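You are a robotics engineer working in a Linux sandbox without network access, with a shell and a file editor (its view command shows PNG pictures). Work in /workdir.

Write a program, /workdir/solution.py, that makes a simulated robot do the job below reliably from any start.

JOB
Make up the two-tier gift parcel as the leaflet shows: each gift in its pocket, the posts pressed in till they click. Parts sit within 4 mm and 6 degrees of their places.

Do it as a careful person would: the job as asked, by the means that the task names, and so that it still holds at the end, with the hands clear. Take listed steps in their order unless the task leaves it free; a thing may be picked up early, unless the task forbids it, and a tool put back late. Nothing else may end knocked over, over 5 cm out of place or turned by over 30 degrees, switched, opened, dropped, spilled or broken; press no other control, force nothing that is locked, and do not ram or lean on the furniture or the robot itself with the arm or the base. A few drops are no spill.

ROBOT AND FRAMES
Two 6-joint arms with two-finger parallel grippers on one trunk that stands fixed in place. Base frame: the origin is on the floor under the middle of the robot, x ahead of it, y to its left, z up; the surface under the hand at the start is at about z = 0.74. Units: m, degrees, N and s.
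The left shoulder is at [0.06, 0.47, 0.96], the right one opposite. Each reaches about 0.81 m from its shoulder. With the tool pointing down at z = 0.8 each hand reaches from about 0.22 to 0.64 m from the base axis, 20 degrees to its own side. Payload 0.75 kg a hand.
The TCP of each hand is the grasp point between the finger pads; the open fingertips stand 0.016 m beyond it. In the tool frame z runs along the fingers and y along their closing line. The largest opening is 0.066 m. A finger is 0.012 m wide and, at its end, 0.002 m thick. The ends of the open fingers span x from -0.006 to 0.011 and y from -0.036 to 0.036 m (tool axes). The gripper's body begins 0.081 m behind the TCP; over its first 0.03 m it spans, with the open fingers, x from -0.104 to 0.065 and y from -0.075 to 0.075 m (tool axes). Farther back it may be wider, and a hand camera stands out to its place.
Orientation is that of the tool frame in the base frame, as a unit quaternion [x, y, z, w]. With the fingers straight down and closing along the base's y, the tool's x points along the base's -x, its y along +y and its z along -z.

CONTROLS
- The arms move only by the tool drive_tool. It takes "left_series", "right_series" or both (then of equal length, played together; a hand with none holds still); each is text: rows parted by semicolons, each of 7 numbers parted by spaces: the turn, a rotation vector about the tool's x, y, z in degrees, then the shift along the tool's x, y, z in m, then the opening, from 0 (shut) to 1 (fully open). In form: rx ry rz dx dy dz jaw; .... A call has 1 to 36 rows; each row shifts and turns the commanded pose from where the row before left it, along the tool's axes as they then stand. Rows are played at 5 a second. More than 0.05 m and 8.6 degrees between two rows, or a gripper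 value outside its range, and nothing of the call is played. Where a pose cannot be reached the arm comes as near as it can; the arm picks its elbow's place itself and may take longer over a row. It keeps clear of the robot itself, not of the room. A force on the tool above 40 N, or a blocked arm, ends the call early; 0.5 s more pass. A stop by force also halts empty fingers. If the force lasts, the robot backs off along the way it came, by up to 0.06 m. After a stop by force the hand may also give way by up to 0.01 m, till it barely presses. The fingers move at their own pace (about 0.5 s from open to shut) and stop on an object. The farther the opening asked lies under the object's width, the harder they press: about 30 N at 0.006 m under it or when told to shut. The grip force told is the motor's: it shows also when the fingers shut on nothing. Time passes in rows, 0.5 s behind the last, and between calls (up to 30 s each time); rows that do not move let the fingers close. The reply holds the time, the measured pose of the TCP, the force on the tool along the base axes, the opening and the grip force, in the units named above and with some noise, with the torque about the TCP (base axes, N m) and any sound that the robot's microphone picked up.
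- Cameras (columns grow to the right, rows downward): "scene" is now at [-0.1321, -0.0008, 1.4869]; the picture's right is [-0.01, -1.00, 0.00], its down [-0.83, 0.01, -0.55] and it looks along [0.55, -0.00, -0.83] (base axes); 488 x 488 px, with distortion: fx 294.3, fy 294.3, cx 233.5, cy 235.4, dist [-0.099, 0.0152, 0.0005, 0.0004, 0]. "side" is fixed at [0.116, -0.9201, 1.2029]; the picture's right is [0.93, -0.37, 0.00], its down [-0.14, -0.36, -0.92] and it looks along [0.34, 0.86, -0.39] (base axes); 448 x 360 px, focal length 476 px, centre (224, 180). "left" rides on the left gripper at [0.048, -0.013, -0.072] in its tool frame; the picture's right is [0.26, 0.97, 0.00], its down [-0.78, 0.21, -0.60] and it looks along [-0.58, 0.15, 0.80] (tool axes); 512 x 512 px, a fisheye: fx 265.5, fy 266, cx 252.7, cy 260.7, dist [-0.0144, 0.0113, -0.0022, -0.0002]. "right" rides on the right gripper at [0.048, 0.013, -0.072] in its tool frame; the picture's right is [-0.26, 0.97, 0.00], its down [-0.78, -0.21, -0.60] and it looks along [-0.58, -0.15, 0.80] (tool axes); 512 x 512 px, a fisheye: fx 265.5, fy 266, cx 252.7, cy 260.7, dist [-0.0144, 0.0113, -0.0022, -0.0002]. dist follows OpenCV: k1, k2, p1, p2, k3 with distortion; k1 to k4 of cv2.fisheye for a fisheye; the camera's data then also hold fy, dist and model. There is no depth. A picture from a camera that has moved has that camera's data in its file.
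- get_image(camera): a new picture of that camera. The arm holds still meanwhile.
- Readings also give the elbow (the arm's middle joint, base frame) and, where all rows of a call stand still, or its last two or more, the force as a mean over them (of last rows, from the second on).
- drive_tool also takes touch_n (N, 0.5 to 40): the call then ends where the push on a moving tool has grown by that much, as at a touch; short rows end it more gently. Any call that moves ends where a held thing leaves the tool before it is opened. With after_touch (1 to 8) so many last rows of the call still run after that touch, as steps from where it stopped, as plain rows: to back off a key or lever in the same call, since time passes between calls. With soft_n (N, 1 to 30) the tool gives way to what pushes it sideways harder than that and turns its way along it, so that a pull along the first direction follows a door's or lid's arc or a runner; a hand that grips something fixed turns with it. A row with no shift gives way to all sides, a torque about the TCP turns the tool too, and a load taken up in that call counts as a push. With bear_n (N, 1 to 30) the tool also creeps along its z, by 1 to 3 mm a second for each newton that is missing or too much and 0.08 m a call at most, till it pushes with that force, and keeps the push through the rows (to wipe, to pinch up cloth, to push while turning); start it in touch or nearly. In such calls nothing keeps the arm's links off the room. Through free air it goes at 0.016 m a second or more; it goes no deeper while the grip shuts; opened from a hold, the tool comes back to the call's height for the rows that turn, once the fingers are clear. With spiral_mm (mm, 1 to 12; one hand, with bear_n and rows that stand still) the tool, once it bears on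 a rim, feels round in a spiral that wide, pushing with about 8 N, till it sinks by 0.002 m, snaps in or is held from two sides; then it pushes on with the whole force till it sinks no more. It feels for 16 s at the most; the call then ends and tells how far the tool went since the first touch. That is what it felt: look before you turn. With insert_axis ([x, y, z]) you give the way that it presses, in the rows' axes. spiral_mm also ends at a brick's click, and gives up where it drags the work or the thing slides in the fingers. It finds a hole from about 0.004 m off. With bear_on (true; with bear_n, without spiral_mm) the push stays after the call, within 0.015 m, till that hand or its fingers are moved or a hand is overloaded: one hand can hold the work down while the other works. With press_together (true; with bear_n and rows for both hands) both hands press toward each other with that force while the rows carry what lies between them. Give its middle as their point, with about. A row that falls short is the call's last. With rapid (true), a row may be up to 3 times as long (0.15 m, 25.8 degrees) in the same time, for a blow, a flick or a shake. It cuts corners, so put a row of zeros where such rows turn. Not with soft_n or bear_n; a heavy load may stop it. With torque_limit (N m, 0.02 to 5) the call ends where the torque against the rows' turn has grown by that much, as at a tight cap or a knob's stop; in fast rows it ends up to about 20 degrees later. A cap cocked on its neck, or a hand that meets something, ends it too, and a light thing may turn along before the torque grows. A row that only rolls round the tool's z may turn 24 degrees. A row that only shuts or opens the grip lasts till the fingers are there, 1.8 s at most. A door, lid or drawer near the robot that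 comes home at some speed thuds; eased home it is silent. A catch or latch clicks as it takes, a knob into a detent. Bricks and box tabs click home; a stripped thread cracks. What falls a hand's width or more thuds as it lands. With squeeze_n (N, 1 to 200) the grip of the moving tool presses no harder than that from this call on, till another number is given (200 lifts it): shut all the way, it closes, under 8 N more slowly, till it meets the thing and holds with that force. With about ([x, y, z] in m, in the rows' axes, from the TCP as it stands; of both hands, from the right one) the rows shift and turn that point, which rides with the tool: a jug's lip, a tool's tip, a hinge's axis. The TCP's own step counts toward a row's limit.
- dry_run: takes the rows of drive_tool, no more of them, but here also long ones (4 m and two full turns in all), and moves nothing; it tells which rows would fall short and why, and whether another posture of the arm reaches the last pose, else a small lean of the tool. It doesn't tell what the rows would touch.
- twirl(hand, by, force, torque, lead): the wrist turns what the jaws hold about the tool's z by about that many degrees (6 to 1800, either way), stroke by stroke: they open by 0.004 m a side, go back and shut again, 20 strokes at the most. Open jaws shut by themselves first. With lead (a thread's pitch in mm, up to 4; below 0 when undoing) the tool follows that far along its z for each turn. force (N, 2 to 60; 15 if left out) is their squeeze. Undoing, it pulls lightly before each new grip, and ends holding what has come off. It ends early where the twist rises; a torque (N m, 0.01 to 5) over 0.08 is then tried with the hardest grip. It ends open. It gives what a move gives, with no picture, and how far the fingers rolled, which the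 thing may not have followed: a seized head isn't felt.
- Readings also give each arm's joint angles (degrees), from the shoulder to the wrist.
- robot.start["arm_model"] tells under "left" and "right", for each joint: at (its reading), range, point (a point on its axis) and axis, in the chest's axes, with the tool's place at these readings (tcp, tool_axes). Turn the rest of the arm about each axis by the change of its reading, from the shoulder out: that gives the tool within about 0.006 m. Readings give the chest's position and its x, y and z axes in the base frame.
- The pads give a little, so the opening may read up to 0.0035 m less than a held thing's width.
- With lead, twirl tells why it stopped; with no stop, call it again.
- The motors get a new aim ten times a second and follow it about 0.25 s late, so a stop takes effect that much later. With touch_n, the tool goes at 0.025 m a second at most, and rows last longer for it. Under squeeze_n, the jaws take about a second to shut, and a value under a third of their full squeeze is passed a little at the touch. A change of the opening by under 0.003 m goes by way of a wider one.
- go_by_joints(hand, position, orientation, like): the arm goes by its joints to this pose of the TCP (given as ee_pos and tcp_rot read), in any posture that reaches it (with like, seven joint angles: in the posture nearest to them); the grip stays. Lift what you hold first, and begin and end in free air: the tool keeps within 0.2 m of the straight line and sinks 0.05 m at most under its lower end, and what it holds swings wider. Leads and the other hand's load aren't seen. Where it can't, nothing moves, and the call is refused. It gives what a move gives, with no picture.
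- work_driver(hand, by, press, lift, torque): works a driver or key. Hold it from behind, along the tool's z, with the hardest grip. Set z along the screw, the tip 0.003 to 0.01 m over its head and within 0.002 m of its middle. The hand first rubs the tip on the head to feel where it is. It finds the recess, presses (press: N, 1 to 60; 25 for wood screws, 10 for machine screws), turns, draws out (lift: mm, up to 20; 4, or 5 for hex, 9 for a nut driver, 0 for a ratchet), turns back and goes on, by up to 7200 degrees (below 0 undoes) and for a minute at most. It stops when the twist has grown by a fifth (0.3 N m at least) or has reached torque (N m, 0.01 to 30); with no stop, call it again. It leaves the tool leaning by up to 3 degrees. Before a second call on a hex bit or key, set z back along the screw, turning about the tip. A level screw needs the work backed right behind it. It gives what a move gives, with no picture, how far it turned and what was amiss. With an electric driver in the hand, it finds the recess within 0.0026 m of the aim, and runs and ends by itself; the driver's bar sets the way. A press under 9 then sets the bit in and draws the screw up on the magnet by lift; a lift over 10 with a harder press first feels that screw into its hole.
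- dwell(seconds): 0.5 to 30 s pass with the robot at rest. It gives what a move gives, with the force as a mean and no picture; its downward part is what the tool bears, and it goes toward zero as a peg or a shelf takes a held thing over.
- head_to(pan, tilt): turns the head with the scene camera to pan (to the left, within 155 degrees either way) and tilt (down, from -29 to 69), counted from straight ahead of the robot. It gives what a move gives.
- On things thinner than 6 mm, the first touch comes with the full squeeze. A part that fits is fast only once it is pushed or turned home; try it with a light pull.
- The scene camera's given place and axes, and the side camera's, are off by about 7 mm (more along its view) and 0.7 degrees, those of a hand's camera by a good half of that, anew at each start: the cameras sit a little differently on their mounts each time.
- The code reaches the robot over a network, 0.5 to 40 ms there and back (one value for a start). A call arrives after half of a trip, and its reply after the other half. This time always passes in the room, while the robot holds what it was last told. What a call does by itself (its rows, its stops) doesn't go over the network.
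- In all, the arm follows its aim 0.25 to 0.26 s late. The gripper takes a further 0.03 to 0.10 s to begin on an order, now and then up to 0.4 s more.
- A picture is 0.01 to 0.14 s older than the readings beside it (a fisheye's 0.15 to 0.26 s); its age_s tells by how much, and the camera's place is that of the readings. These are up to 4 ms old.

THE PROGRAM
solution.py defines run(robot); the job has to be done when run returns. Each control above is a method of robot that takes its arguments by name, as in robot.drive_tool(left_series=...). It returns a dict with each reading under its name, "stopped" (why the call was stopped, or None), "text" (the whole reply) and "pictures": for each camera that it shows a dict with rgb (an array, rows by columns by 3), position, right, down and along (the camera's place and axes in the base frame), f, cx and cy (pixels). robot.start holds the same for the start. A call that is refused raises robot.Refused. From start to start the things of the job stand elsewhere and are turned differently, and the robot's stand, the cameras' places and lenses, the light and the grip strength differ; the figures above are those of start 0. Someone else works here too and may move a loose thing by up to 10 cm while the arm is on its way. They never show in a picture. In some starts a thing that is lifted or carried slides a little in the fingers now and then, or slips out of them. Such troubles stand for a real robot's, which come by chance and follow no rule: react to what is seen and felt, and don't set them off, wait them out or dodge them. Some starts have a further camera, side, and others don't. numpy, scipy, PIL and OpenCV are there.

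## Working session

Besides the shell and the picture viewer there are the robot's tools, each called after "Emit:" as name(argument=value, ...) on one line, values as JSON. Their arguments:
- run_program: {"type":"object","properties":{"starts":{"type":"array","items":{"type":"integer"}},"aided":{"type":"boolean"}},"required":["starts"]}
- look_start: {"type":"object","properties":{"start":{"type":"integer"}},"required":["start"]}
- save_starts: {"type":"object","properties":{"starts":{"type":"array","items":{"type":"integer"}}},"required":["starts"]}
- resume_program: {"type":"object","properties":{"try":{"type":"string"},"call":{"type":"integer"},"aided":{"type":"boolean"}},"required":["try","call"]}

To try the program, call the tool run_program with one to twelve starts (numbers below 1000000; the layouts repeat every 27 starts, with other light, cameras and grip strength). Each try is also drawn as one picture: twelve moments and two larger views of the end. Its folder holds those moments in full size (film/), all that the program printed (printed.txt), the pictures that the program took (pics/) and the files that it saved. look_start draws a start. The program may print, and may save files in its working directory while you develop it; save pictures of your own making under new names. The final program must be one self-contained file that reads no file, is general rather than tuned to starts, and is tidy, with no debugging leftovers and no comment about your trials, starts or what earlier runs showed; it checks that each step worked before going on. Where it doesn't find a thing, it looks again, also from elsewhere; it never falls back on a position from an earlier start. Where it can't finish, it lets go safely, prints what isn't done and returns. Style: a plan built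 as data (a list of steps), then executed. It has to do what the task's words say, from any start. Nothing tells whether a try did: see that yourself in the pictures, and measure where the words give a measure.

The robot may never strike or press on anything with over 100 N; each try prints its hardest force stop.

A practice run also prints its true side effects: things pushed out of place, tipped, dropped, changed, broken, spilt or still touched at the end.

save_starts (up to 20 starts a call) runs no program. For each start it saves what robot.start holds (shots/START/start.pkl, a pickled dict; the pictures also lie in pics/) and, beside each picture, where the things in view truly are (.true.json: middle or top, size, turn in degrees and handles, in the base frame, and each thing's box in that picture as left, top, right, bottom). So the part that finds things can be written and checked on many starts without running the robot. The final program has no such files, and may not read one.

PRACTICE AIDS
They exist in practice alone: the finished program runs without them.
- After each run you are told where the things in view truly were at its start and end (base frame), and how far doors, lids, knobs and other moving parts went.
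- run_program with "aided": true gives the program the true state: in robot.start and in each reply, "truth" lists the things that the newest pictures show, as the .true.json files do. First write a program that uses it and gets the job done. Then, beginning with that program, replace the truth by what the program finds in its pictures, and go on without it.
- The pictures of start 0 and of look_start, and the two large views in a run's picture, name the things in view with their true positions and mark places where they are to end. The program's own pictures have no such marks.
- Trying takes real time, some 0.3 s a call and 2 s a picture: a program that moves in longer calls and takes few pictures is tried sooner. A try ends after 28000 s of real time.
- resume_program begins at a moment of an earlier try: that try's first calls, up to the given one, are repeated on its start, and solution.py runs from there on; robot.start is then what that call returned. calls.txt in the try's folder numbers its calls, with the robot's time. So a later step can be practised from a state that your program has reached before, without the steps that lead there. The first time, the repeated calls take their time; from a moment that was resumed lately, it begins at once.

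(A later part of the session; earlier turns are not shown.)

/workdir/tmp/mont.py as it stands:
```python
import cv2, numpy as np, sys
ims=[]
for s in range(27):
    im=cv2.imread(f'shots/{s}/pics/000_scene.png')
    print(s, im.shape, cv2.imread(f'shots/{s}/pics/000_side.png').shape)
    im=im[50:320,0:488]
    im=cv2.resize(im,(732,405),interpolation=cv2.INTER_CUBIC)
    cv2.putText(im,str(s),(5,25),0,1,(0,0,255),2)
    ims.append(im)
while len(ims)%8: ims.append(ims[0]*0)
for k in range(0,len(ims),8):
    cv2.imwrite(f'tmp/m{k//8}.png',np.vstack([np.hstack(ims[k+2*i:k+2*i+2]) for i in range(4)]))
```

```bash
cd /workdir; cat dev/vlib.py dev/tfit.py; cat dev/e6.py; cat tmp/truth.py; cat dev/mont.py
```

```text
import numpy as np, cv2, pickle
from scipy.spatial.transform import Rotation as Rot
from scipy import ndimage as ndi
from xlib import *
def T_(R=np.eye(3),p=(0,0,0)):
    T=np.eye(4); T[:3,:3]=R; T[:3,3]=p; return T
def inv(T): return T_(T[:3,:3].T,-T[:3,:3].T@T[:3,3])
def ap(T,P): return np.asarray(P)@T[:3,:3].T+T[:3,3]
def ex(v): return T_(Rot.from_rotvec(v[3:]).as_matrix(),v[:3])
def lg(T): return np.r_[T[:3,3],Rot.from_matrix(T[:3,:3]).as_rotvec()]
class Cam:
    def __init__(s,P):
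        s.rgb=P['rgb']; R=np.c_[P['right'],P['down'],P['along']]
        u,_,v=np.linalg.svd(R); s.T=T_(u@v,P['position'])
        s.f=np.array([P['f'],P.get('fy',P['f'])]); s.c=np.array([P['cx'],P['cy']]); s.d=P.get('dist'); s.model=P.get('model')
    def pc(s,Q):
        Q=np.atleast_2d(Q)
        if s.model=='fisheye':
            r=np.hypot(Q[:,0],Q[:,1])+1e-12; t=np.arctan2(r,Q[:,2]); k=s.d
            td=t*(1+k[0]*t**2+k[1]*t**4+k[2]*t**6+k[3]*t**8)
            return Q[:,:2]*(td/r)[:,None]*s.f+s.c
        x=Q[:,:2]/Q[:,2:]
        if s.d is not None:
            k1,k2,p1,p2,k3=s.d; r2=(x**2).sum(1); a,b=x.T
            x=x*(1+k1*r2+k2*r2**2+k3*r2**3)[:,None]+np.c_[2*p1*a*b+p2*(r2+2*a*a),p1*(r2+2*b*b)+2*p2*a*b]
        return x*s.f+s.c
    def proj(s,P,T=None): return s.pc(ap(inv(s.T if T is None else T),P))
    def ray(s,uv):
        x=(np.atleast_2d(uv)-s.c)/s.f
        td=np.hypot(*x.T)+1e-12; t=td.copy(); k=s.d
        for i in range(8): t=td/(1+k[0]*t**2+k[1]*t**4+k[2]*t**6+k[3]*t**8)
        return np.c_[x*(np.sin(t)/td)[:,None],np.cos(t)]
def pics(run): return [e for e in pickle.load(open(f'/workdir/runs/{run}/log.pkl','rb')) if e['kind']=='pic']
from vlib import *
from scipy.optimize import least_squares
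PL=dict(jp=60,jy=-48,jr=23.2,cp=66,cy=35,cw=29.2,ch=18.2,hx=112,hy0=7,hy1=63,hr=4.6,dep=15,ox=128,oy=83)
PS=dict(cp=38,cy=11.6,cw=15,ch=15,hx=112,hy0=-28,hy1=28,hr=4.3,ax=112,ay=0,ar=5.3,dep=13.4,sy=-30,sw=35.6,sh=2,ox=128,oy=46)
def circ(x,y,r,n):
    a=np.arange(n)*2*np.pi/n; N=np.c_[np.cos(a),np.sin(a)]
    return [x,y]+r*N,-N
def rect(x,y,w,h,nw,nh):
    P=[];N=[]
    for s in(-1,1):
        for t in np.linspace(-.85,.85,nw): P.append([x+t*w,y+s*h]);N.append([0,-s])
        for t in np.linspace(-.8,.8,nh) if nh>1 else [0]: P.append([x+s*w,y+t*h]);N.append([-s,0])
    return np.array(P),np.array(N,float)
def pockets(p):
    if 'jp' in p:
        return [('c',p['jp']*i,p['jy'],p['jr'],p['jr'],1) for i in(-1.5,-.5,.5,1.5)]+[('r',p['cp']*i,p['cy'],p['cw'],p['ch'],1) for i in(-1,0,1)]+[('c',s*p['hx'],y,p['hr'],p['hr'],0) for s in(-1,1) for y in(p['hy0'],p['hy1'])]
    return [('r',p['cp']*i,p['cy'],p['cw'],p['ch'],1) for i in range(-2,3)]+[('c',s*p['hx'],y,p['hr'],p['hr'],0) for s in(-1,1) for y in(p['hy0'],p['hy1'])]+[('c',s*p['ax'],p['ay'],p['ar'],p['ar'],0) for s in(-1,1)]+[('r',0,p['sy'],p['sw'],p['sh'],0)]
def inside(k,xy,m=0):
    d=np.abs(xy-[k[1],k[2]])
    return np.hypot(*d.T)<k[3]+m if k[0]=='c' else (d[:,0]<k[3]+m)&(d[:,1]<k[4]+m)
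def model(p):
    P=[];N=[];I=[]
    for i,k in enumerate(pockets(p)):
        a,n=circ(*k[1:4],32 if k[5] else 10) if k[0]=='c' else rect(*k[1:5],int(k[3]/2.5),max(1,int(k[4]/2.5)))
        for z in (0,-p['dep'])[:1+k[5]]:
            P.append(np.c_[a,np.full(len(a),z)]);N.append(np.c_[n,0*n[:,0]]);I+=[i]*len(a)
    a,n=rect(0,0,p['ox'],p['oy'],20,12); P.append(np.c_[a,0*a[:,0]]);N.append(np.c_[-n,0*n[:,0]]);I+=[-1]*len(a)
    return np.vstack(P)/1000,np.vstack(N),np.array(I)
def kinds(p,eye):
    P,N,I=model(p); K=np.full(len(P),-1); pk=pockets(p)
    d=eye-P
    def at(z): return (P+d*((z-P[:,2])/d[:,2])[:,None])[:,:2]*1000
    top=P[:,2]==0
    for i,k in enumerate(pk):
        m=I==i
        if k[5]:
            K[m&top&inside(k,at(-p['dep']/1000),-1.5)]=0
            K[m&top&(((d*N).sum(1)/d[:,2])>0.2)]=1
            K[m&~top&inside(k,at(0),-3)]=0
        else: K[m]=1
    r=np.abs(at(0.008))
    K[(I==-1)]=2
    K[(r[:,0]>p['ox']-2.5)|(r[:,1]>p['oy']-2.5)]=-1
    return K
def samp(im,uv):
    uv=uv.astype(np.float32)
    if uv.ndim==2: return cv2.remap(im,uv[None],None,cv2.INTER_LINEAR)[0]
    return cv2.remap(im,uv,None,cv2.INTER_LINEAR)
def prep(cam):
    im=cam.rgb.astype(np.float32); cam.im=cv2.GaussianBlur(im,(0,0),0.6)
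    b=cv2.GaussianBlur(im,(0,0),1.2); r,g,bl=b[...,0],b[...,1],b[...,2]
    cam.green=np.clip(((g-r)/(g+10)-0.1)/0.12,0,1)*(g>bl)
    mx=b.max(2); mn=b.min(2)
    dark=(mx<105)&(mx-mn<0.2*mx+8)
    dark=cv2.morphologyEx(dark.astype(np.uint8),cv2.MORPH_OPEN,np.ones((5,5)))
    n,lab,st,_=cv2.connectedComponentsWithStats(dark)
    big=(st[:,4]>3000); big[0]=False
    cam.ok=1-cv2.dilate(big[lab].astype(np.float32),np.ones((9,9)))
def coarse(cam,p,T):
    xs,ys=np.meshgrid(np.arange(-146,147,6.),np.arange(-p['oy']-16,p['oy']+17,6.)); xy=np.c_[xs.ravel(),ys.ravel()]
    g=(np.abs(xy[:,0])<p['ox'])&(np.abs(xy[:,1])<p['oy'])
    P=np.c_[xy,0*xy[:,0]]/1000
    eye=inv(T)[:3,3]; lo=(P+(P-eye)*p['dep']/1000/eye[2])[:,:2]*1000
    for k in pockets(p):
        if k[5]: g&=~(inside(k,xy)&inside(k,lo))
    lab=g*2.-1
    S=((cam.green*2-1)*cam.ok).astype(np.float32)
    S2=cv2.GaussianBlur(S,(0,0),3)
    best=max(((samp(S2,cam.pc(ap(ex(np.radians([0,0,0,a,b,c]))@T,P)))@lab,a,b,c) for a in np.arange(-9,9.1,1.5) for b in np.arange(-9,9.1,1.5) for c in(-3,0,3)))
    return ex(np.radians([0,0,0,*best[1:]]))@T
def match(cam,p,T,reach):
    P,N,I=model(p); K=kinds(p,inv(T)[:3,3])
    uv=cam.pc(ap(T,P)); t=cam.pc(ap(T,P+1e-4*np.cross(N,[0,0,1])))-uv; n=np.c_[-t[:,1],t[:,0]]; n/=np.linalg.norm(n,axis=1)[:,None]
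    n*=np.sign(((cam.pc(ap(T,P+1e-4*N))-uv)*n).sum(1))[:,None]
    s=np.arange(-reach-1.5,reach+1.51,0.5); xy=uv[:,None]+n[:,None]*s[None,:,None]
    pr=samp(cam.im,xy); ok=samp(cam.ok,xy).min(1)>0.9
    d=pr[:,4:]-pr[:,:-4]; s=s[2:-2]
    r=np.where((K==1)[:,None],-d[...,1],d[...,0])
    r=r*np.where((K==1)[:,None],samp(cam.green.astype(np.float32),xy)[:,:-4]>0.5,1)
    j=(r*np.exp(-0.3*(s/reach)**2))[:,1:-1].argmax(1)+1; i=np.arange(len(j))
    a,b,c=r[i,j-1],r[i,j],r[i,j+1]
    off=s[j]+0.25*(a-c)/np.minimum(a-2*b+c,-1e-6)
    good=ok&(K>=0)&(b>8)&(b>=a)&(b>=c)
    idx=np.where(good)[0]
    return idx,(uv+n*off[:,None])[idx],n[idx],np.where(K[idx]==2,0.3,1)
def res(cam,P,T,m): return ((cam.pc(ap(T,P[m[0]]))-m[1])*m[2]).sum(1)*m[3]
def fit(cam,p,T,reaches=(7,5,3,2,2)):
    P=model(p)[0]
    for reach in reaches:
        m=match(cam,p,T,reach)
        if len(m[0])<20: return T,m,9
        v=least_squares(lambda v:np.r_[res(cam,P,T@ex(v),m),v*10],np.zeros(6),loss='cauchy',f_scale=reach/6).x
        T=T@ex(v)
    return T,m,np.median(np.abs(res(cam,P,T,m)))
if __name__=='__main__':
  out=[]
  for run in ('007_start21','007_start4','007_start9'):
    for i,e in enumerate(pics(run)):
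        if e['cam']=='scene': continue
        small=26<=i<36
        tr=[t for t in e['truth'] if t['name'].startswith('small rattan' if small else 'large')][0]
        W=T_(Rz(tr['yaw']),np.array(tr['centre'])+[0,0,0.008])
        cam=Cam(e['pic']); prep(cam); p=PS if small else PL
        T,m,r=fit(cam,p,coarse(cam,p,inv(cam.T)@W))
        E=W@inv(T); 
        if i%6==0 or r>0.5: print(run,i,len(m[0]),round(r,2),np.round((E[:3,3]-cam.T[:3,3])*1000,1),np.round(np.degrees(Rot.from_matrix(E[:3,:3]@cam.T[:3,:3].T).as_rotvec()),1))
        out.append((run,i,small,T,W,r))
  pickle.dump(out,open('fits.pkl','wb'))
def run(robot):
    import sys,pickle
    sys.stdout=open('out.txt','w',buffering=1)
    np.set_printoptions(precision=2,suppress=True,linewidth=200)
    L=Arm(robot,'left'); L.anchor(); print(L.reply['t'],L.lead, L.reply['text'][-200:])
    L.follow(np.linspace(L.joints,[10,-20,110,0,90,0],14)[1:])
    a=Arm(robot,'right'); a.reply=L.reply; a.anchor(); print(a.lead)
    for v in (0.1,-0.1):
        for k in range(3): a.reply=robot.drive_tool(right_series=';'.join(['0 0 %.4f 0 0 0 1'%v]*36))
        print('round',v,a.lead)
    rng=np.random.default_rng(1); out=[]
    for n in range(24):
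        while 1:
            T=shift(rng.uniform(.33,.5),rng.uniform(-.2,.12),0.90)@turn('z',rng.uniform(10,90))@turn('y',180-rng.uniform(0,45))
            if a.reaches(T) and a.reaches(shift(z=0.06)@T): break
        a.follow(np.linspace(a.joints,a.solve(shift(z=0.06)@T),12)[1:])
        a.slide(shift(z=0.015)@T,learn=True); E=[a.pose[:3,3]-T[:3,3]-[0,0,0.015]]
        a.slide(T,step=0.003,learn=True,rests=1); E.append(a.pose[:3,3]-T[:3,3])
        g,s=[(1,0.7),(0.7,0.3),(0.8,-9)][n%3]; tr=[(a.solve(a.aim),a.joints)]
        for k in range(5):
            G=T.copy(); G[2,3]=a.pose[2,3]-0.0003
            a.nudge(G,g,s); E.append(a.pose[:3,3]-T[:3,3]); tr.append((a.solve(a.aim),a.joints))
        P=a.pose; a.play([shift(z=-0.001*k)@a.aim for k in range(1,7)]); E.append(a.pose[:3,3]-P[:3,3]); tr.append((a.solve(a.aim),a.joints))
        P=a.pose; a.slide(shift(z=0.006)@P,step=0.002); E.append(a.pose[:3,3]-P[:3,3]); tr.append((a.solve(a.aim),a.joints))
        a.slide(shift(z=0.05)@P,learn=True); E.append(a.pose[:3,3]-P[:3,3])
        E=np.array(E)@turn('z',a.joints[0])[:3,:3]*1000; out.append((E,tr))
    print(a.lead_up,a.lead_down)
    pickle.dump(out,open('servo.pkl','wb'))
    E=np.array([o[0] for o in out])
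    for k in range(3):
        print('variant',k); print(np.sqrt((E[k::3]**2).mean(0)).T)
    print(E[3:].mean(0).T)
import json,glob
def load(s):
    T={}
    for c in ['scene','left','right','side']:
        for t in json.load(open(f'/workdir/shots/{s}/pics/000_{c}.true.json'))['things']:
            T[(t['name'],tuple(t['centre']))]=t
    return list(T.values())
if __name__=='__main__':
  names=set()
  for s in range(27):
    T=load(s)
    o=[]
    for t in T:
        names.add((t['name'],tuple(t['size'])))
        n=t['name']
        if 'tray' in n or 'arch' in n: o.append(f"{n.split()[0][0].upper()}({t['centre'][0]:.2f},{t['centre'][1]:.2f},{t['centre'][2]:.3f} y{t['yaw']:.0f} t{t['tilt']})")
    g=[t for t in T if 'carton' in t['name'] or 'jar' in t['name']]
    o2=[f"{t['name'].replace('small ','').split()[0]}:{t['tilt']}" for t in g if t['tilt']>1]
    print(s,' '.join(o),len(g),'x %.2f-%.2f y %.2f-%.2f'%(min(t['centre'][0] for t in g),max(t['centre'][0] for t in g),min(t['centre'][1] for t in g),max(t['centre'][1] for t in g)),' '.join(o2))
  for n in sorted(names): print(n)
import sys,cv2,numpy as np
# usage: mont.py out cols scale files...
out,cols,sc=sys.argv[1],int(sys.argv[2]),float(sys.argv[3])
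ims=[]
for f in sys.argv[4:]:
    im=cv2.imread(f); im=cv2.resize(im,None,fx=sc,fy=sc,interpolation=cv2.INTER_CUBIC if sc>1 else cv2.INTER_AREA)
    cv2.putText(im,f.split('/')[-1][:-4],(3,14),0,0.5,(0,255,255),1); ims.append(im)
H=max(i.shape[0] for i in ims);W=max(i.shape[1] for i in ims)
ims=[np.pad(i,((0,H-i.shape[0]),(0,W-i.shape[1]),(0,0))) for i in ims]
while len(ims)%cols: ims.append(ims[0]*0)
cv2.imwrite(out,np.vstack([np.hstack(ims[i:i+cols]) for i in range(0,len(ims),cols)]))
```

```bash
cd /workdir; ls runs/006_start10/pics runs/010_start10/pics | head -80; python3 dev/mont.py tmp/m.png 2 1.4 shots/10/pics/000_scene.png shots/10/pics/000_side.png shots/10/pics/000_left.png shots/10/pics/000_right.png; cat shots/10/pics/000_scene.true.json | head -c 2500
```

```text
runs/006_start10/pics:
000_left.json
000_left.png
000_right.json
000_right.png
000_scene.json
000_scene.png
000_side.json
000_side.png
005_right.json
005_right.png
007_right.json
007_right.png
009_right.json
009_right.png
012_right.json
012_right.png
014_right.json
014_right.png
017_right.json
017_right.png
019_right.json
019_right.png
021_right.json
021_right.png
024_right.json
024_right.png
026_right.json
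026_right.png
028_right.json
028_right.png
031_right.json
031_right.png
033_right.json
033_right.png
035_right.json
035_right.png
038_right.json
038_right.png
040_right.json
040_right.png
042_right.json
042_right.png
045_right.json
045_right.png
047_right.json
047_right.png
050_right.json
050_right.png
052_right.json
052_right.png
054_side.json
054_side.png
055_scene.json
055_scene.png

runs/010_start10/pics:
000_left.json
000_left.png
000_right.json
000_right.png
000_scene.json
000_scene.png
000_side.json
000_side.png
006_right.json
006_right.png
008_right.json
008_right.png
011_right.json
011_right.png
013_right.json
013_right.png
015_right.json
015_right.png
018_right.json
018_right.png
020_right.json
020_right.png
023_right.json
{"time_s": 0.0, "things": [{"name": "large rattan tray", "centre": [0.436, 0.006, 0.756], "size": [0.27, 0.18, 0.032], "yaw": -91.0, "tilt": 0, "foot_top_z": [0.74, 0.772], "box": [195, 232, 290, 290]}, {"name": "tea carton", "centre": [0.722, 0.337, 0.778], "size": [0.056, 0.034, 0.076], "yaw": -40.0, "tilt": 0, "foot_top_z": [0.74, 0.816], "box": [152, 192, 167, 203]}, {"name": "coffee carton", "centre": [0.407, 0.509, 0.778], "size": [0.056, 0.034, 0.076], "yaw": -114.0, "tilt": 0, "foot_top_z": [0.74, 0.816], "box": [64, 240, 93, 270]}, {"name": "date carton", "centre": [0.559, 0.491, 0.778], "size": [0.056, 0.034, 0.076], "yaw": -125.0, "tilt": 0, "foot_top_z": [0.74, 0.816], "box": [88, 206, 113, 234]}, {"name": "small jam jar", "centre": [0.304, 0.432, 0.776], "size": [0.044, 0.044, 0.056], "yaw": -113.0, "tilt": 0, "foot_top_z": [0.748, 0.804], "box": [80, 274, 102, 297]}, {"name": "small honey jar", "centre": [0.576, 0.183, 0.776], "size": [0.044, 0.044, 0.056], "yaw": -64.0, "tilt": 0, "foot_top_z": [0.748, 0.804], "box": [185, 209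, 199, 230]}, {"name": "small jam jar", "centre": [0.408, 0.304, 0.776], "size": [0.044, 0.044, 0.056], "yaw": -85.0, "tilt": 0, "foot_top_z": [0.748, 0.804], "box": [135, 248, 153, 269]}, {"name": "small honey jar", "centre": [0.398, 0.227, 0.776], "size": [0.044, 0.044, 0.056], "yaw": -7.0, "tilt": 0, "foot_top_z": [0.748, 0.804], "box": [159, 251, 177, 274]}, {"name": "small rattan tray", "centre": [0.337, -0.3, 0.764], "size": [0.268, 0.104, 0.032], "yaw": -90.0, "tilt": 0, "foot_top_z": [0.748, 0.78], "box": [301, 270, 404, 312]}, {"name": "sweet carton", "centre": [0.422, 0.386, 0.775], "size": [0.028, 0.028, 0.054], "yaw": -88.0, "tilt": 0, "foot_top_z": [0.748, 0.802], "box": [110, 245, 126, 263]}, {"name": "sweet carton", "centre": [0.589, -0.063, 0.767], "size": [0.028, 0.028, 0.054], "yaw": -87.0, "tilt": 0, "foot_top_z": [0.74, 0.794], "box": [261, 213, 270, 231]}, {"name": "sweet carton", "centre": [0.638, 0.256, 0.767], "size": [0.028, 0.028, 0.054], "yaw": 137.0, "tilt": 0, "foot_top_z": [0.74, 0.794], "box": [168, 199, 180, 217]}, {"name": "sweet carton", "centre": [0.475, 0.207, 0.775], "size": [0.028, 0.028, 0.054], "yaw": 74.0, "tilt": 0, "foot_top_z": [0.748, 0.802], "box": [172, 233, 186, 253]}, {"name": "sweet carton", "centre": [0.493, 0.322, 0.775], "size": [0.028, 0.028, 0.054], "yaw": 125.0, "tilt": 0, "foot_top_z": [0.748, 0.802], "box": [137, 228, 152, 247]}, {"name": "greeting sign", "centre
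```

View /workdir/tmp/m.png

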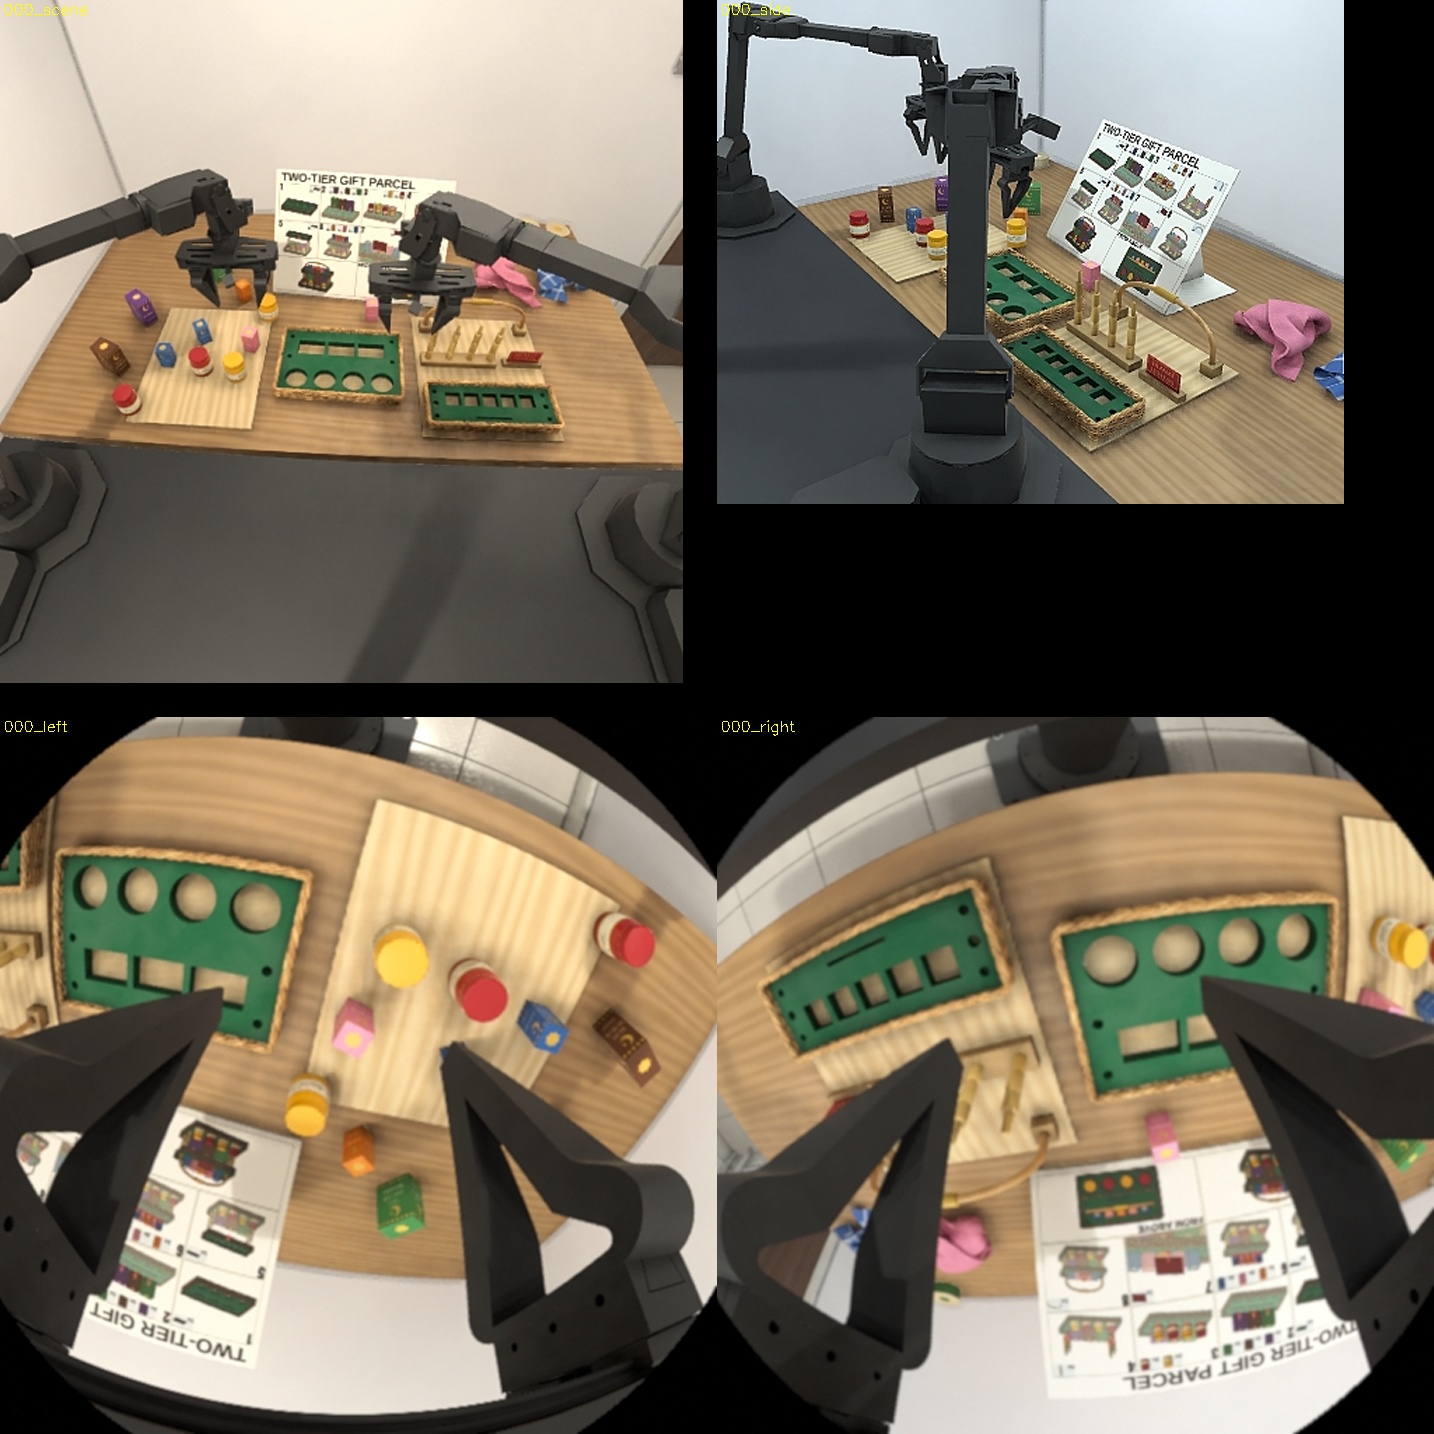

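```bash
cd /workdir; cd runs/006_start10/pics; python3 /workdir/dev/mont.py /workdir/tmp/m.png 4 0.9 026_right.png 028_right.png 031_right.png 033_right.png 035_right.png 038_right.png 040_right.png 042_right.png 045_right.png 047_right.png 050_right.png 052_right.png; cd /workdir; python3 tmp/truth.py
```

```text
0 L(0.45,-0.03,0.756 y-170 t0) S(0.36,-0.36,0.764 y-100 t0) R(0.59,-0.30,0.800 y-86 t0) 12 x 0.30-0.66 y 0.00-0.50 jam:15 honey:17 sweet:90 sweet:90
1 L(0.42,-0.10,0.756 y89 t0) S(0.39,-0.40,0.764 y-90 t0) R(0.60,-0.40,0.800 y-90 t0) 12 x 0.34-0.70 y 0.01-0.43 coffee:11
2 L(0.49,-0.11,0.756 y-161 t0) S(0.39,-0.46,0.764 y88 t0) R(0.60,-0.40,0.800 y-90 t0) 12 x 0.36-0.68 y 0.06-0.43 honey:90 sweet:50
3 L(0.48,0.06,0.756 y83 t0) S(0.37,-0.31,0.764 y103 t0) R(0.60,-0.25,0.800 y-90 t0) 12 x 0.30-0.70 y 0.05-0.58 
4 L(0.43,-0.05,0.756 y-89 t0) S(0.34,-0.35,0.764 y-90 t0) R(0.55,-0.35,0.800 y-90 t0) 12 x 0.27-0.65 y -0.08-0.47 sweet:90
5 L(0.52,0.02,0.756 y-95 t0) S(0.36,-0.39,0.764 y94 t0) R(0.61,-0.30,0.800 y-93 t0) 12 x 0.34-0.76 y -0.00-0.51 jam:13
6 L(0.48,-0.07,0.756 y4 t0) S(0.36,-0.34,0.764 y-76 t0) R(0.56,-0.35,0.800 y-89 t0) 12 x 0.27-0.65 y 0.07-0.48 
7 L(0.52,-0.02,0.756 y-170 t0) S(0.39,-0.32,0.764 y75 t0) R(0.60,-0.30,0.800 y-90 t0) 12 x 0.34-0.64 y 0.13-0.49 honey:15
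8 L(0.48,-0.10,0.756 y-90 t0) S(0.42,-0.42,0.764 y-85 t0) R(0.59,-0.40,0.800 y-87 t0) 12 x 0.34-0.70 y -0.07-0.42 
9 L(0.48,-0.10,0.756 y-90 t0) S(0.38,-0.39,0.764 y-91 t0) R(0.60,-0.40,0.800 y-91 t0) 12 x 0.33-0.70 y -0.01-0.45 sweet:90
10 L(0.44,0.01,0.756 y-91 t0) S(0.34,-0.30,0.764 y-90 t0) R(0.55,-0.30,0.800 y-90 t0) 12 x 0.30-0.72 y -0.06-0.51 
11 L(0.49,-0.00,0.756 y-10 t0) S(0.39,-0.30,0.764 y-90 t0) R(0.60,-0.30,0.800 y-90 t0) 12 x 0.38-0.70 y 0.17-0.52 date:90
12 L(0.55,0.09,0.756 y170 t0) S(0.43,-0.23,0.764 y-111 t0) R(0.65,-0.25,0.800 y-90 t0) 12 x 0.35-0.72 y 0.03-0.57 
13 L(0.46,0.03,0.756 y169 t0) S(0.38,-0.39,0.764 y74 t0) R(0.60,-0.29,0.800 y-91 t0) 12 x 0.35-0.71 y 0.23-0.49 tea:14 coffee:90 jam:13 sweet:90
14 L(0.48,0.01,0.756 y-90 t0) S(0.38,-0.30,0.764 y-89 t0) R(0.59,-0.30,0.800 y-89 t0) 12 x 0.30-0.70 y -0.01-0.50 date:9
15 L(0.49,-0.11,0.756 y-88 t0) S(0.38,-0.40,0.764 y-90 t0) R(0.60,-0.40,0.800 y-90 t0) 12 x 0.34-0.69 y -0.06-0.40 
16 L(0.41,-0.01,0.756 y-176 t0) S(0.34,-0.33,0.764 y-90 t0) R(0.55,-0.35,0.800 y-90 t0) 12 x 0.34-0.65 y -0.04-0.47 sweet:90
17 L(0.47,0.01,0.756 y26 t0) S(0.39,-0.30,0.764 y-90 t0) R(0.60,-0.30,0.800 y-90 t0) 12 x 0.30-0.78 y 0.18-0.50 honey:15
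18 L(0.42,-0.05,0.756 y-92 t0) S(0.32,-0.40,0.764 y-104 t0) R(0.55,-0.35,0.800 y-90 t0) 12 x 0.31-0.64 y 0.06-0.44 sweet:90
19 L(0.49,0.00,0.756 y-94 t0) S(0.39,-0.30,0.764 y-90 t0) R(0.60,-0.30,0.800 y-90 t0) 12 x 0.33-0.77 y -0.10-0.53 tea:11
20 L(0.44,-0.10,0.756 y-94 t0) S(0.33,-0.50,0.764 y100 t0) R(0.55,-0.40,0.800 y-90 t0) 12 x 0.28-0.75 y 0.01-0.40 
21 L(0.48,0.01,0.756 y-92 t0) S(0.39,-0.30,0.764 y-90 t0) R(0.60,-0.30,0.800 y-90 t0) 12 x 0.30-0.69 y -0.09-0.49 
22 L(0.43,0.06,0.756 y-90 t0) S(0.34,-0.25,0.764 y-90 t0) R(0.55,-0.25,0.800 y-90 t0) 12 x 0.29-0.67 y 0.13-0.57 tea:90
23 L(0.51,-0.00,0.756 y1 t0) S(0.39,-0.35,0.764 y-90 t0) R(0.60,-0.35,0.800 y-90 t0) 12 x 0.31-0.77 y 0.06-0.48 coffee:90 jam:17
24 L(0.48,-0.10,0.756 y-90 t0) S(0.40,-0.38,0.764 y-96 t0) R(0.60,-0.40,0.800 y-90 t0) 12 x 0.30-0.70 y -0.02-0.40 jam:15
25 L(0.42,-0.10,0.756 y15 t0) S(0.34,-0.40,0.764 y-90 t0) R(0.55,-0.40,0.800 y-90 t0) 12 x 0.28-0.65 y 0.05-0.40 coffee:10 sweet:90
26 L(0.48,-0.09,0.756 y-96 t0) S(0.35,-0.47,0.764 y83 t0) R(0.55,-0.40,0.800 y-89 t0) 12 x 0.28-0.65 y -0.06-0.41 tea:90 honey:13 sweet:90
('coffee carton', (0.056, 0.034, 0.076))
('date carton', (0.056, 0.034, 0.076))
('greeting sign', (0.07, 0.003, 0.046))
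('large rattan tray', (0.27, 0.18, 0.032))
('rattan arch', (0.235, 0.015, 0.104))
('small honey jar', (0.044, 0.044, 0.056))
('small jam jar', (0.044, 0.044, 0.056))
('small rattan tray', (0.268, 0.104, 0.032))
('sweet carton', (0.028, 0.028, 0.054))
('tea carton', (0.056, 0.034, 0.076))
```

View /workdir/tmp/m.png

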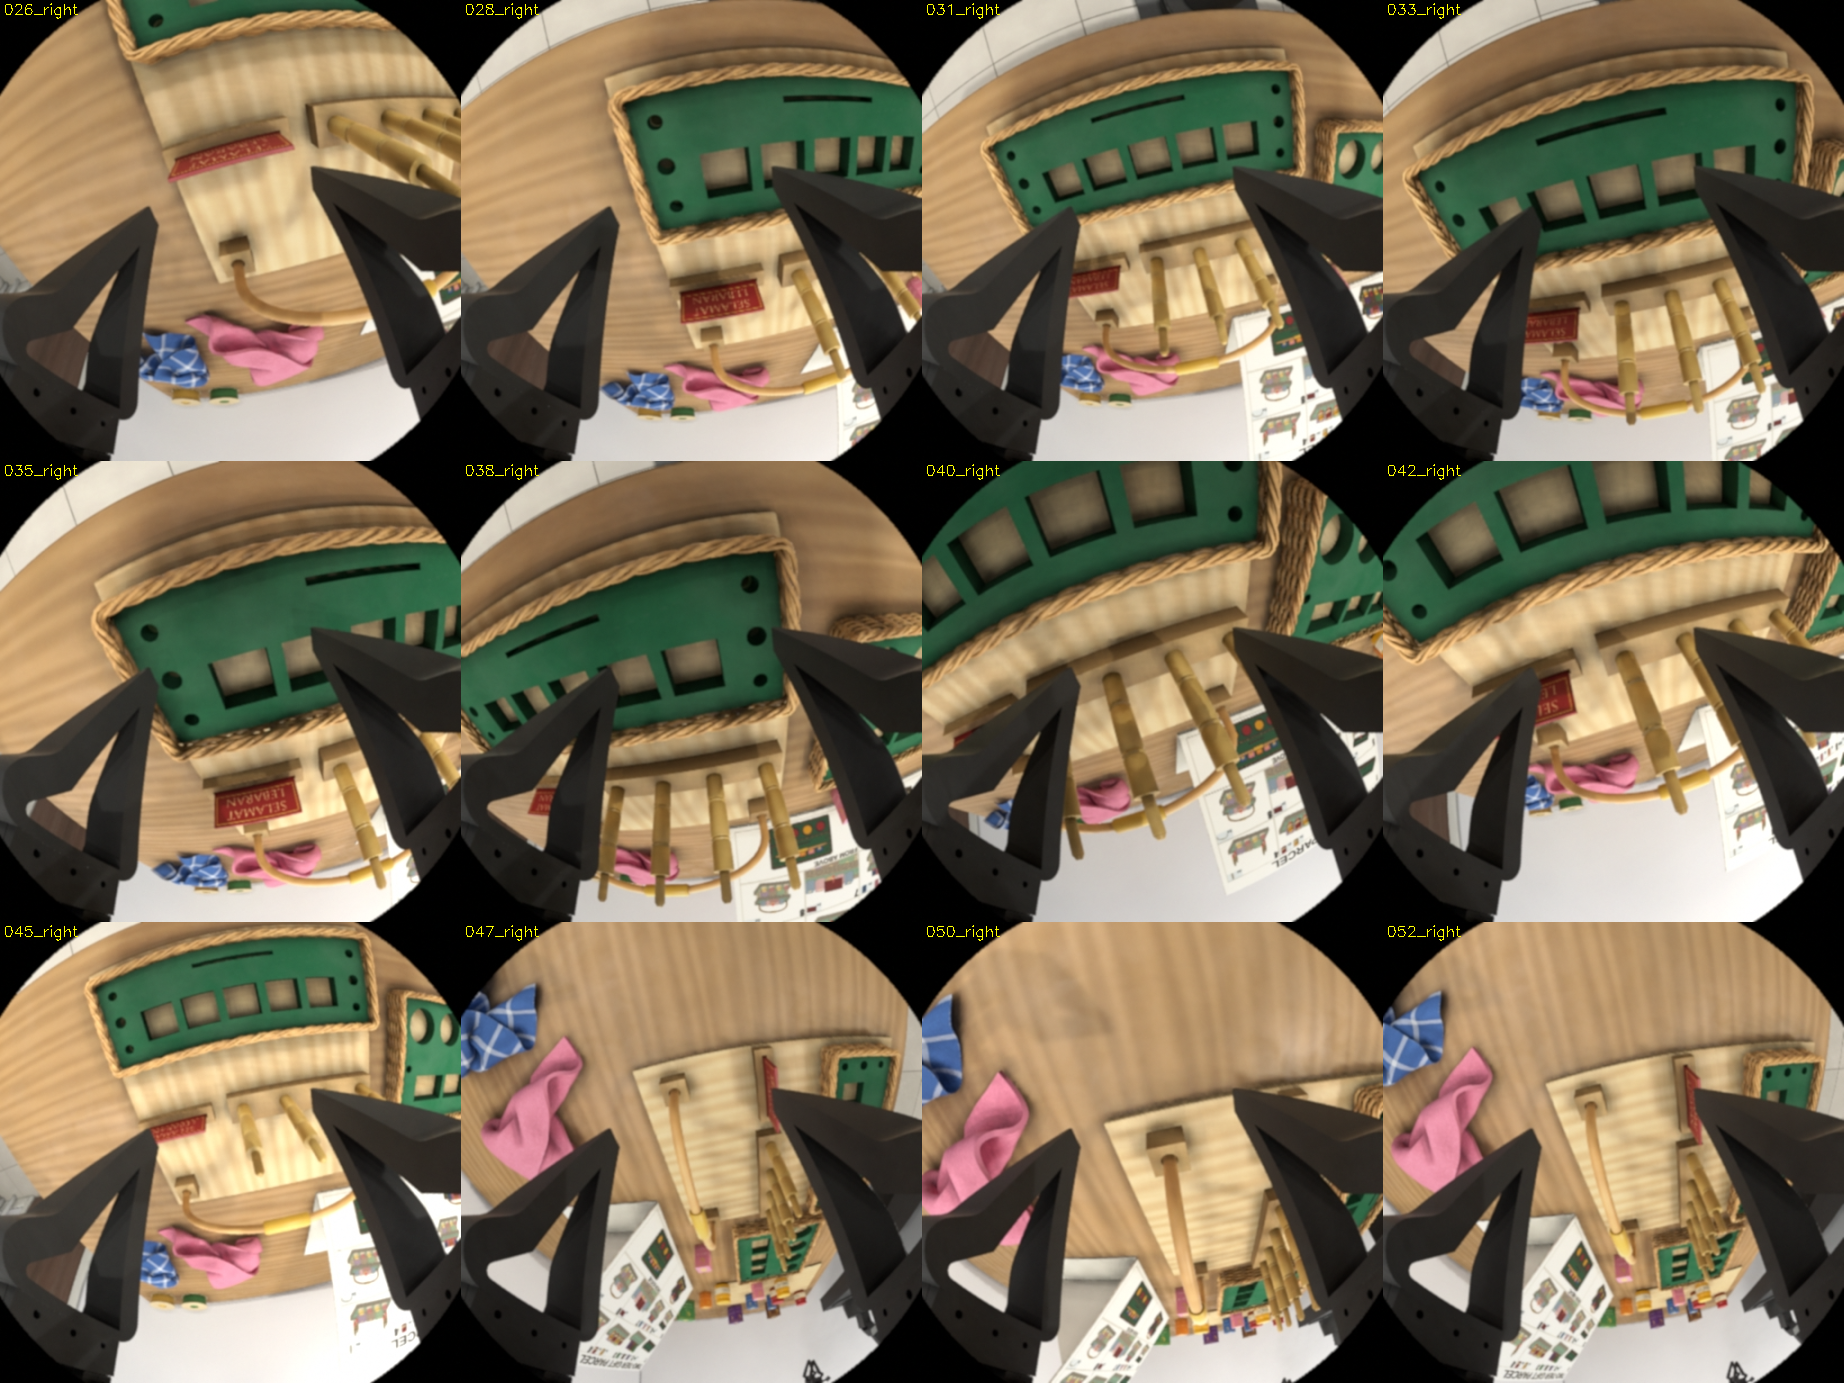

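```bash
cd /workdir; python3 -c "
import cv2,numpy as np
a=cv2.imread('runs/006_start10/pics/040_right.png')[170:470,100:360]
b=cv2.imread('runs/006_start10/pics/042_right.png')[130:430,200:460]
c=cv2.imread('runs/006_start10/pics/026_right.png')[40:340,252:512]
cv2.imwrite('tmp/m.png',cv2.resize(np.hstack([a,b,c]),None,fx=2.5,fy=2.5,interpolation=cv2.INTER_CUBIC))
"; cat dev/t3.py; cat dev/t10.py; sed -n 1,200p dev/xlib.py
```

```text
from tfit import *
F=pickle.load(open('fits2.pkl','rb')); LL={r:pickle.load(open(f'/workdir/runs/{r}/log.pkl','rb')) for r in set(f[0] for f in F)}
def frames(h,q):
    s=SG[h]; A=[];O=[]
    R=Rz(s*q[0]); p=SH[h]; A.append(s*R[:,2]);O.append(p)
    R=R@Ry(q[1]); A.append(R[:,1]);O.append(p); p=p+R@[0.06,0,0.3]
    R=R@Ry(q[2]); A.append(R[:,1]);O.append(p); p=p+R@[0,0,L2]
    R=R@Rz(s*q[3]); A.append(s*R[:,2]);O.append(p)
    R=R@Ry(q[4]); A.append(R[:,1]);O.append(p)
    R=R@Rz(s*q[5]); A.append(s*R[:,2]);O.append(p)
    return np.array(A),np.array(O),T_(R,p+R@[0,0,L3])
def grav(h,q):
    A,O,T=frames(h,q)
    ms=[(2,0.8,(O[1]+O[2])/2),(3,0.7,(O[2]+O[3])/2),(5,0.15,O[3]+T[:3,2]*0.05),(6,0.6,ap(T,[-0.01,0,-0.09]))]
    return np.array([sum(np.cross(c-O[j],[0,0,-9.81*m])@A[j] for n,m,c in ms if j<n) for j in range(6)])
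np.set_printoptions(precision=2,suppress=True,linewidth=200)
def data(run,h):
    D=[]; log=LL[run]; idx=[i for i,e in enumerate(log) if e['kind']=='pic']
    for f in F:
        e=log[idx[f[1]]] if f[0]==run else None
        if e and e['cam']==h and not f[2]:
            cam=Cam(e['pic']); r=e['reply']
            tool=T_(Rot.from_quat(r[h+'_tcp_rot']).as_matrix(),r[h+'_ee_pos'])
            q=ik(h,tool[:3,3],tool[:3,:3]); qc=ik(h,*log[idx[f[1]]-1]['cmd'])
            D.append(dict(q=q,dq=q-qc,M=inv(tool)@cam.T,T=f[3],W=f[4],g=grav(h,q),cam=cam.T,H=f[5]))
    M=ex(np.mean([lg(d['M']) for d in D],0))
    for d in D:
        t=d['cam']@inv(M); d['q']=ik(h,t[:3,3],t[:3,:3])
    return D,M
if __name__=='__main__':
 for run in sorted(LL):
  for h in SH:
    D,M=data(run,h)
    print(run,h,lg(M)*1000,np.std([lg(d['M']) for d in D],0)*1000)
    for name,use in(('off',[1,0,0]),('grav',[1,1,0]),('back',[1,1,1])):
        def f(x,raw=False):
            o=[]
            for d in D:
                q=d['q']+x[12:18]+use[1]*x[18:24]*d['g']+use[2]*x[24:30]*np.tanh(d['g']/0.05)
                e=lg(inv(frames(h,q)[2]@ex(x[6:12])@M@d['T'])@d['W']@ex(x[:6]))
                o.append(np.r_[e[:3]*1000,np.degrees(e[3:])*3])
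            if raw: return np.array(o)/[1,1,1,3,3,3]
            return np.r_[np.ravel(o),x[:6]/[.001,.001,.003,1e-4,1e-4,.005]*.5,x[6:12]/[.004,.004,.004,.007,.007,.007]*.5,x[12:]/2*.5]
        x=least_squares(f,np.zeros(30)).x
        print('  ',name,f(x,True).std(0), *(('W',x[:3]*1000,'M',x[6:9]*1000,np.degrees(x[9:12]),'\n      ',x[12:18],x[18:24],x[24:]) if name=='back' else ()))
from t3 import *
S=[]
for run in sorted(LL):
  for h in SH:
    D,M=data(run,h); M[:3,3]=[.0483,.0128*SG[h],-.0724]
    for d in D:
        t=d['cam']@inv(M); d['q']=ik(h,t[:3,3],t[:3,:3])
        C=np.linalg.inv(d['H'])*0.3**2+np.diag([.0002]*3+[.0005]*3)**2; d['w']=np.linalg.cholesky(np.linalg.inv(C)).T
    def f(x,raw=False):
        o=[lg(inv(frames(h,d['q']+x[12:18])[2]@ex(x[6:12])@M@d['T'])@d['W']@ex(x[:6])) for d in D]
        if raw: return np.array(o)*[1000,1000,1000,57,57,57]
        return np.r_[np.ravel([d['w']@e for d,e in zip(D,o)]),x[:6]/[.001,.001,.01,1e-4,1e-4,.01],x[6:12]/[.004,.004,.008,.007,.007,.005],x[12:]/2]
    s=least_squares(f,np.zeros(18)); x=s.x; sd=np.sqrt(np.diag(np.linalg.inv(s.jac.T@s.jac)))
    print(run,h,f(x,True).std(0),'Wz %.1f+-%.1f'%(764+x[2]*1000,sd[2]*1000),x[6:9]*1000,sd[6:9]*1000,x[12:])
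    P=[e['pic'] for e in LL[run] if e['kind']=='pic' and e['cam']==h]
    cam=Cam(P[0]); cam.im=np.mean([p['rgb'].mean(2) for p in P],0).astype(np.float32)
    w=np.mean([e['reply'][h+'_grip_width'] for e in LL[run]])
    S.append((cam,ex(x[6:12])@M,w))
def lines(p,w):
    xa,xb,t,x1,y1,x2,y2,z=p
    out=[]
    for s in(-1,1):
        for a,b,n in(((xa,t,z),(x1,y1,-20),12),((xa,0,z),(xb,0,z),5),((xb,0,z),(x2,y2,-20),12)):
            u=np.linspace(.15,.85,n)[:,None]; P=np.array(a)*(1-u)+np.array(b)*u
            out.append(np.c_[(P+[0,w*500,0])*[1,s,1],np.tile((np.array(b)-a)*[1,s,1],(n,1))])
    o=np.vstack(out)/1000; return o[:,:3],o[:,3:]
x=np.r_[6,-4,1.5,16,19,-18,3,16,np.zeros(36)]
for reach in (8,5,3,2,2):
    ms=[]
    for k,(cam,M,w) in enumerate(S):
        T=inv(M)@ex(x[8+6*k:14+6*k]); P,Dd=lines(x[:8],w); uv=cam.pc(ap(T,P)); t=cam.pc(ap(T,P+1e-3*Dd))-uv; n=np.c_[-t[:,1],t[:,0]]; n/=np.linalg.norm(n,axis=1)[:,None]
        s=np.arange(-reach-1,reach+1.01,.25); pr=samp(cv2.GaussianBlur(cam.im,(0,0),.7),uv[:,None]+n[:,None]*s[None,:,None]); g=np.abs(pr[:,8:]-pr[:,:-8])
        ms.append((uv+n*s[4:-4][g.argmax(1)][:,None],n))
    def f(x): return np.r_[np.concatenate([((cam.pc(ap(inv(M)@ex(x[8+6*k:14+6*k]),lines(x[:8],w)[0]))-ms[k][0])*ms[k][1]).sum(1)/.3 for k,(cam,M,w) in enumerate(S)]),x[8:]/np.tile([.0004,.0004,.001,.002,.002,.005],6)]
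    s=least_squares(f,x,loss='soft_l1'); x=s.x
print(x[:8],np.abs(s.fun[:-36]).mean()*.3); print(x[8:].reshape(6,6)*[1000,1000,1000,57,57,57])
import numpy as np, time, pickle, cv2
from scipy.spatial.transform import Rotation as Rot
DOWN=np.array([[-1,0,0],[0,1,0],[0,0,-1.]])
def Rz(a): return Rot.from_euler('z',a,degrees=True).as_matrix()
def Ry(a): return Rot.from_euler('y',a,degrees=True).as_matrix()
def Rx(a): return Rot.from_euler('x',a,degrees=True).as_matrix()
SH={'left':np.array([0.06,0.47,0.96]),'right':np.array([0.06,-0.47,0.96])}
SG={'left':-1,'right':1}
L1=np.hypot(0.3,0.06); A1=np.degrees(np.arctan2(0.06,0.3)); L2=0.3; L3=0.1997
def fk(h,q):
    s=SG[h]
    R=Rz(s*q[0])@Ry(q[1]); p=SH[h]+R@[0.06,0,0.3]
    R=R@Ry(q[2]); p=p+R@[0,0,L2]
    R=R@Rz(s*q[3])@Ry(q[4])@Rz(s*q[5])
    return p+R@[0,0,L3],R
def ik(h,p,R):
    s=SG[h]; w=np.array(p)-R[:,2]*L3-SH[h]
    az=np.degrees(np.arctan2(w[1],w[0])); d=np.linalg.norm(w)
    c=(d*d-L1*L1-L2*L2)/(2*L1*L2)
    if abs(c)>0.985: return None
    e=np.arccos(c)
    a=np.arctan2(np.hypot(w[0],w[1]),w[2])-np.arctan2(L2*np.sin(e),L1+L2*c)
    q2=np.degrees(a)-A1; q3=np.degrees(e)+A1
    M=(Rz(az)@Ry(q2+q3)).T@R
    a,b,c=Rot.from_matrix(M).as_euler('ZYZ',degrees=True)
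    return np.array([s*az,q2,q3,s*a,b,s*c])
def radial(h,p,tilt,roll=0,daz=0):
    w=np.array(p)-SH[h]
    return Rz(np.degrees(np.arctan2(w[1],w[0]))+daz)@Ry(-tilt)@DOWN@Rz(roll)
class X:
    def __init__(s,robot):
        s.r=robot; s.last=robot.start; s.log=[]; s.jaw={'left':1,'right':1}
        s.cmd={h:s.meas(h) for h in SH}
    def meas(s,h): return np.array(s.last[h+'_ee_pos']),Rot.from_quat(s.last[h+'_tcp_rot']).as_matrix()
    def q(s,h): return np.array(s.last[h+'_joint angles'])[[0,1,3,4,5,6]]
    def move(s,h,p,R,jaw=None,step=0.03,hold=0,**kw):
        if jaw is None: jaw=s.jaw[h]
        s.jaw[h]=jaw
        p=np.array(p,float)
        if ik(h,p,R) is None: print('UNREACHABLE',h,p); return None
        p0,R0=s.cmd[h]
        rv=Rot.from_matrix(R0.T@R).as_rotvec()
        n=int(max(np.linalg.norm(p-p0)/step,np.degrees(np.linalg.norm(rv))/8))+1
        rows=[];Rc=R0
        for i in range(n):
            d=Rc.T@((p-p0)/n)
            rows.append(' '.join('%.5f'%v for v in [*np.degrees(rv/n),*d,jaw]))
            Rc=Rc@Rot.from_rotvec(rv/n).as_matrix()
        rows+=['0 0 0 0 0 0 %.4f'%jaw]*hold
        r=s.last=s.r.drive_tool(**{h+'_series':';'.join(rows)},**kw)
        s.cmd[h]=(p,R)
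        s.rep(h)
        return r
    def rep(s,h):
        r=s.last; p,R=s.cmd[h]; pm,Rm=s.meas(h)
        extra=[l for l in r['text'].split('\n') if not l.startswith(('left_','right_','chest','head pan','t:','left joints allow','right joints allow'))]
        print(h[0],'%.1f'%r['t'],'cmd',np.round(p,4),'err',np.round(1000*(pm-p),1),np.round(np.degrees(Rot.from_matrix(Rm@R.T).as_rotvec()),2),'dq',np.round(ik(h,pm,Rm)-ik(h,p,R),2) if ik(h,pm,Rm) is not None and ik(h,p,R) is not None else None,'F',r[h+'_force'],'w',r[h+'_grip_width'],r[h+'_grasp_force'],r['stopped'],extra)
        s.log.append(dict(kind='move',h=h,cmd=s.cmd[h],reply={k:v for k,v in r.items() if k!='pictures'}))
    def dwell(s,h,t=0.5):
        s.last=s.r.dwell(seconds=t); s.rep(h)
    def pic(s,c,tag=''):
        r=s.r.get_image(camera=c)
        s.log.append(dict(kind='pic',cam=c,tag=tag,pic=r['pictures'][c],truth=r.get('truth'),reply={k:v for k,v in s.last.items() if k!='pictures'},keys=list(r)))
        return r
    def save(s): pickle.dump(s.log,open('log.pkl','wb'))
```

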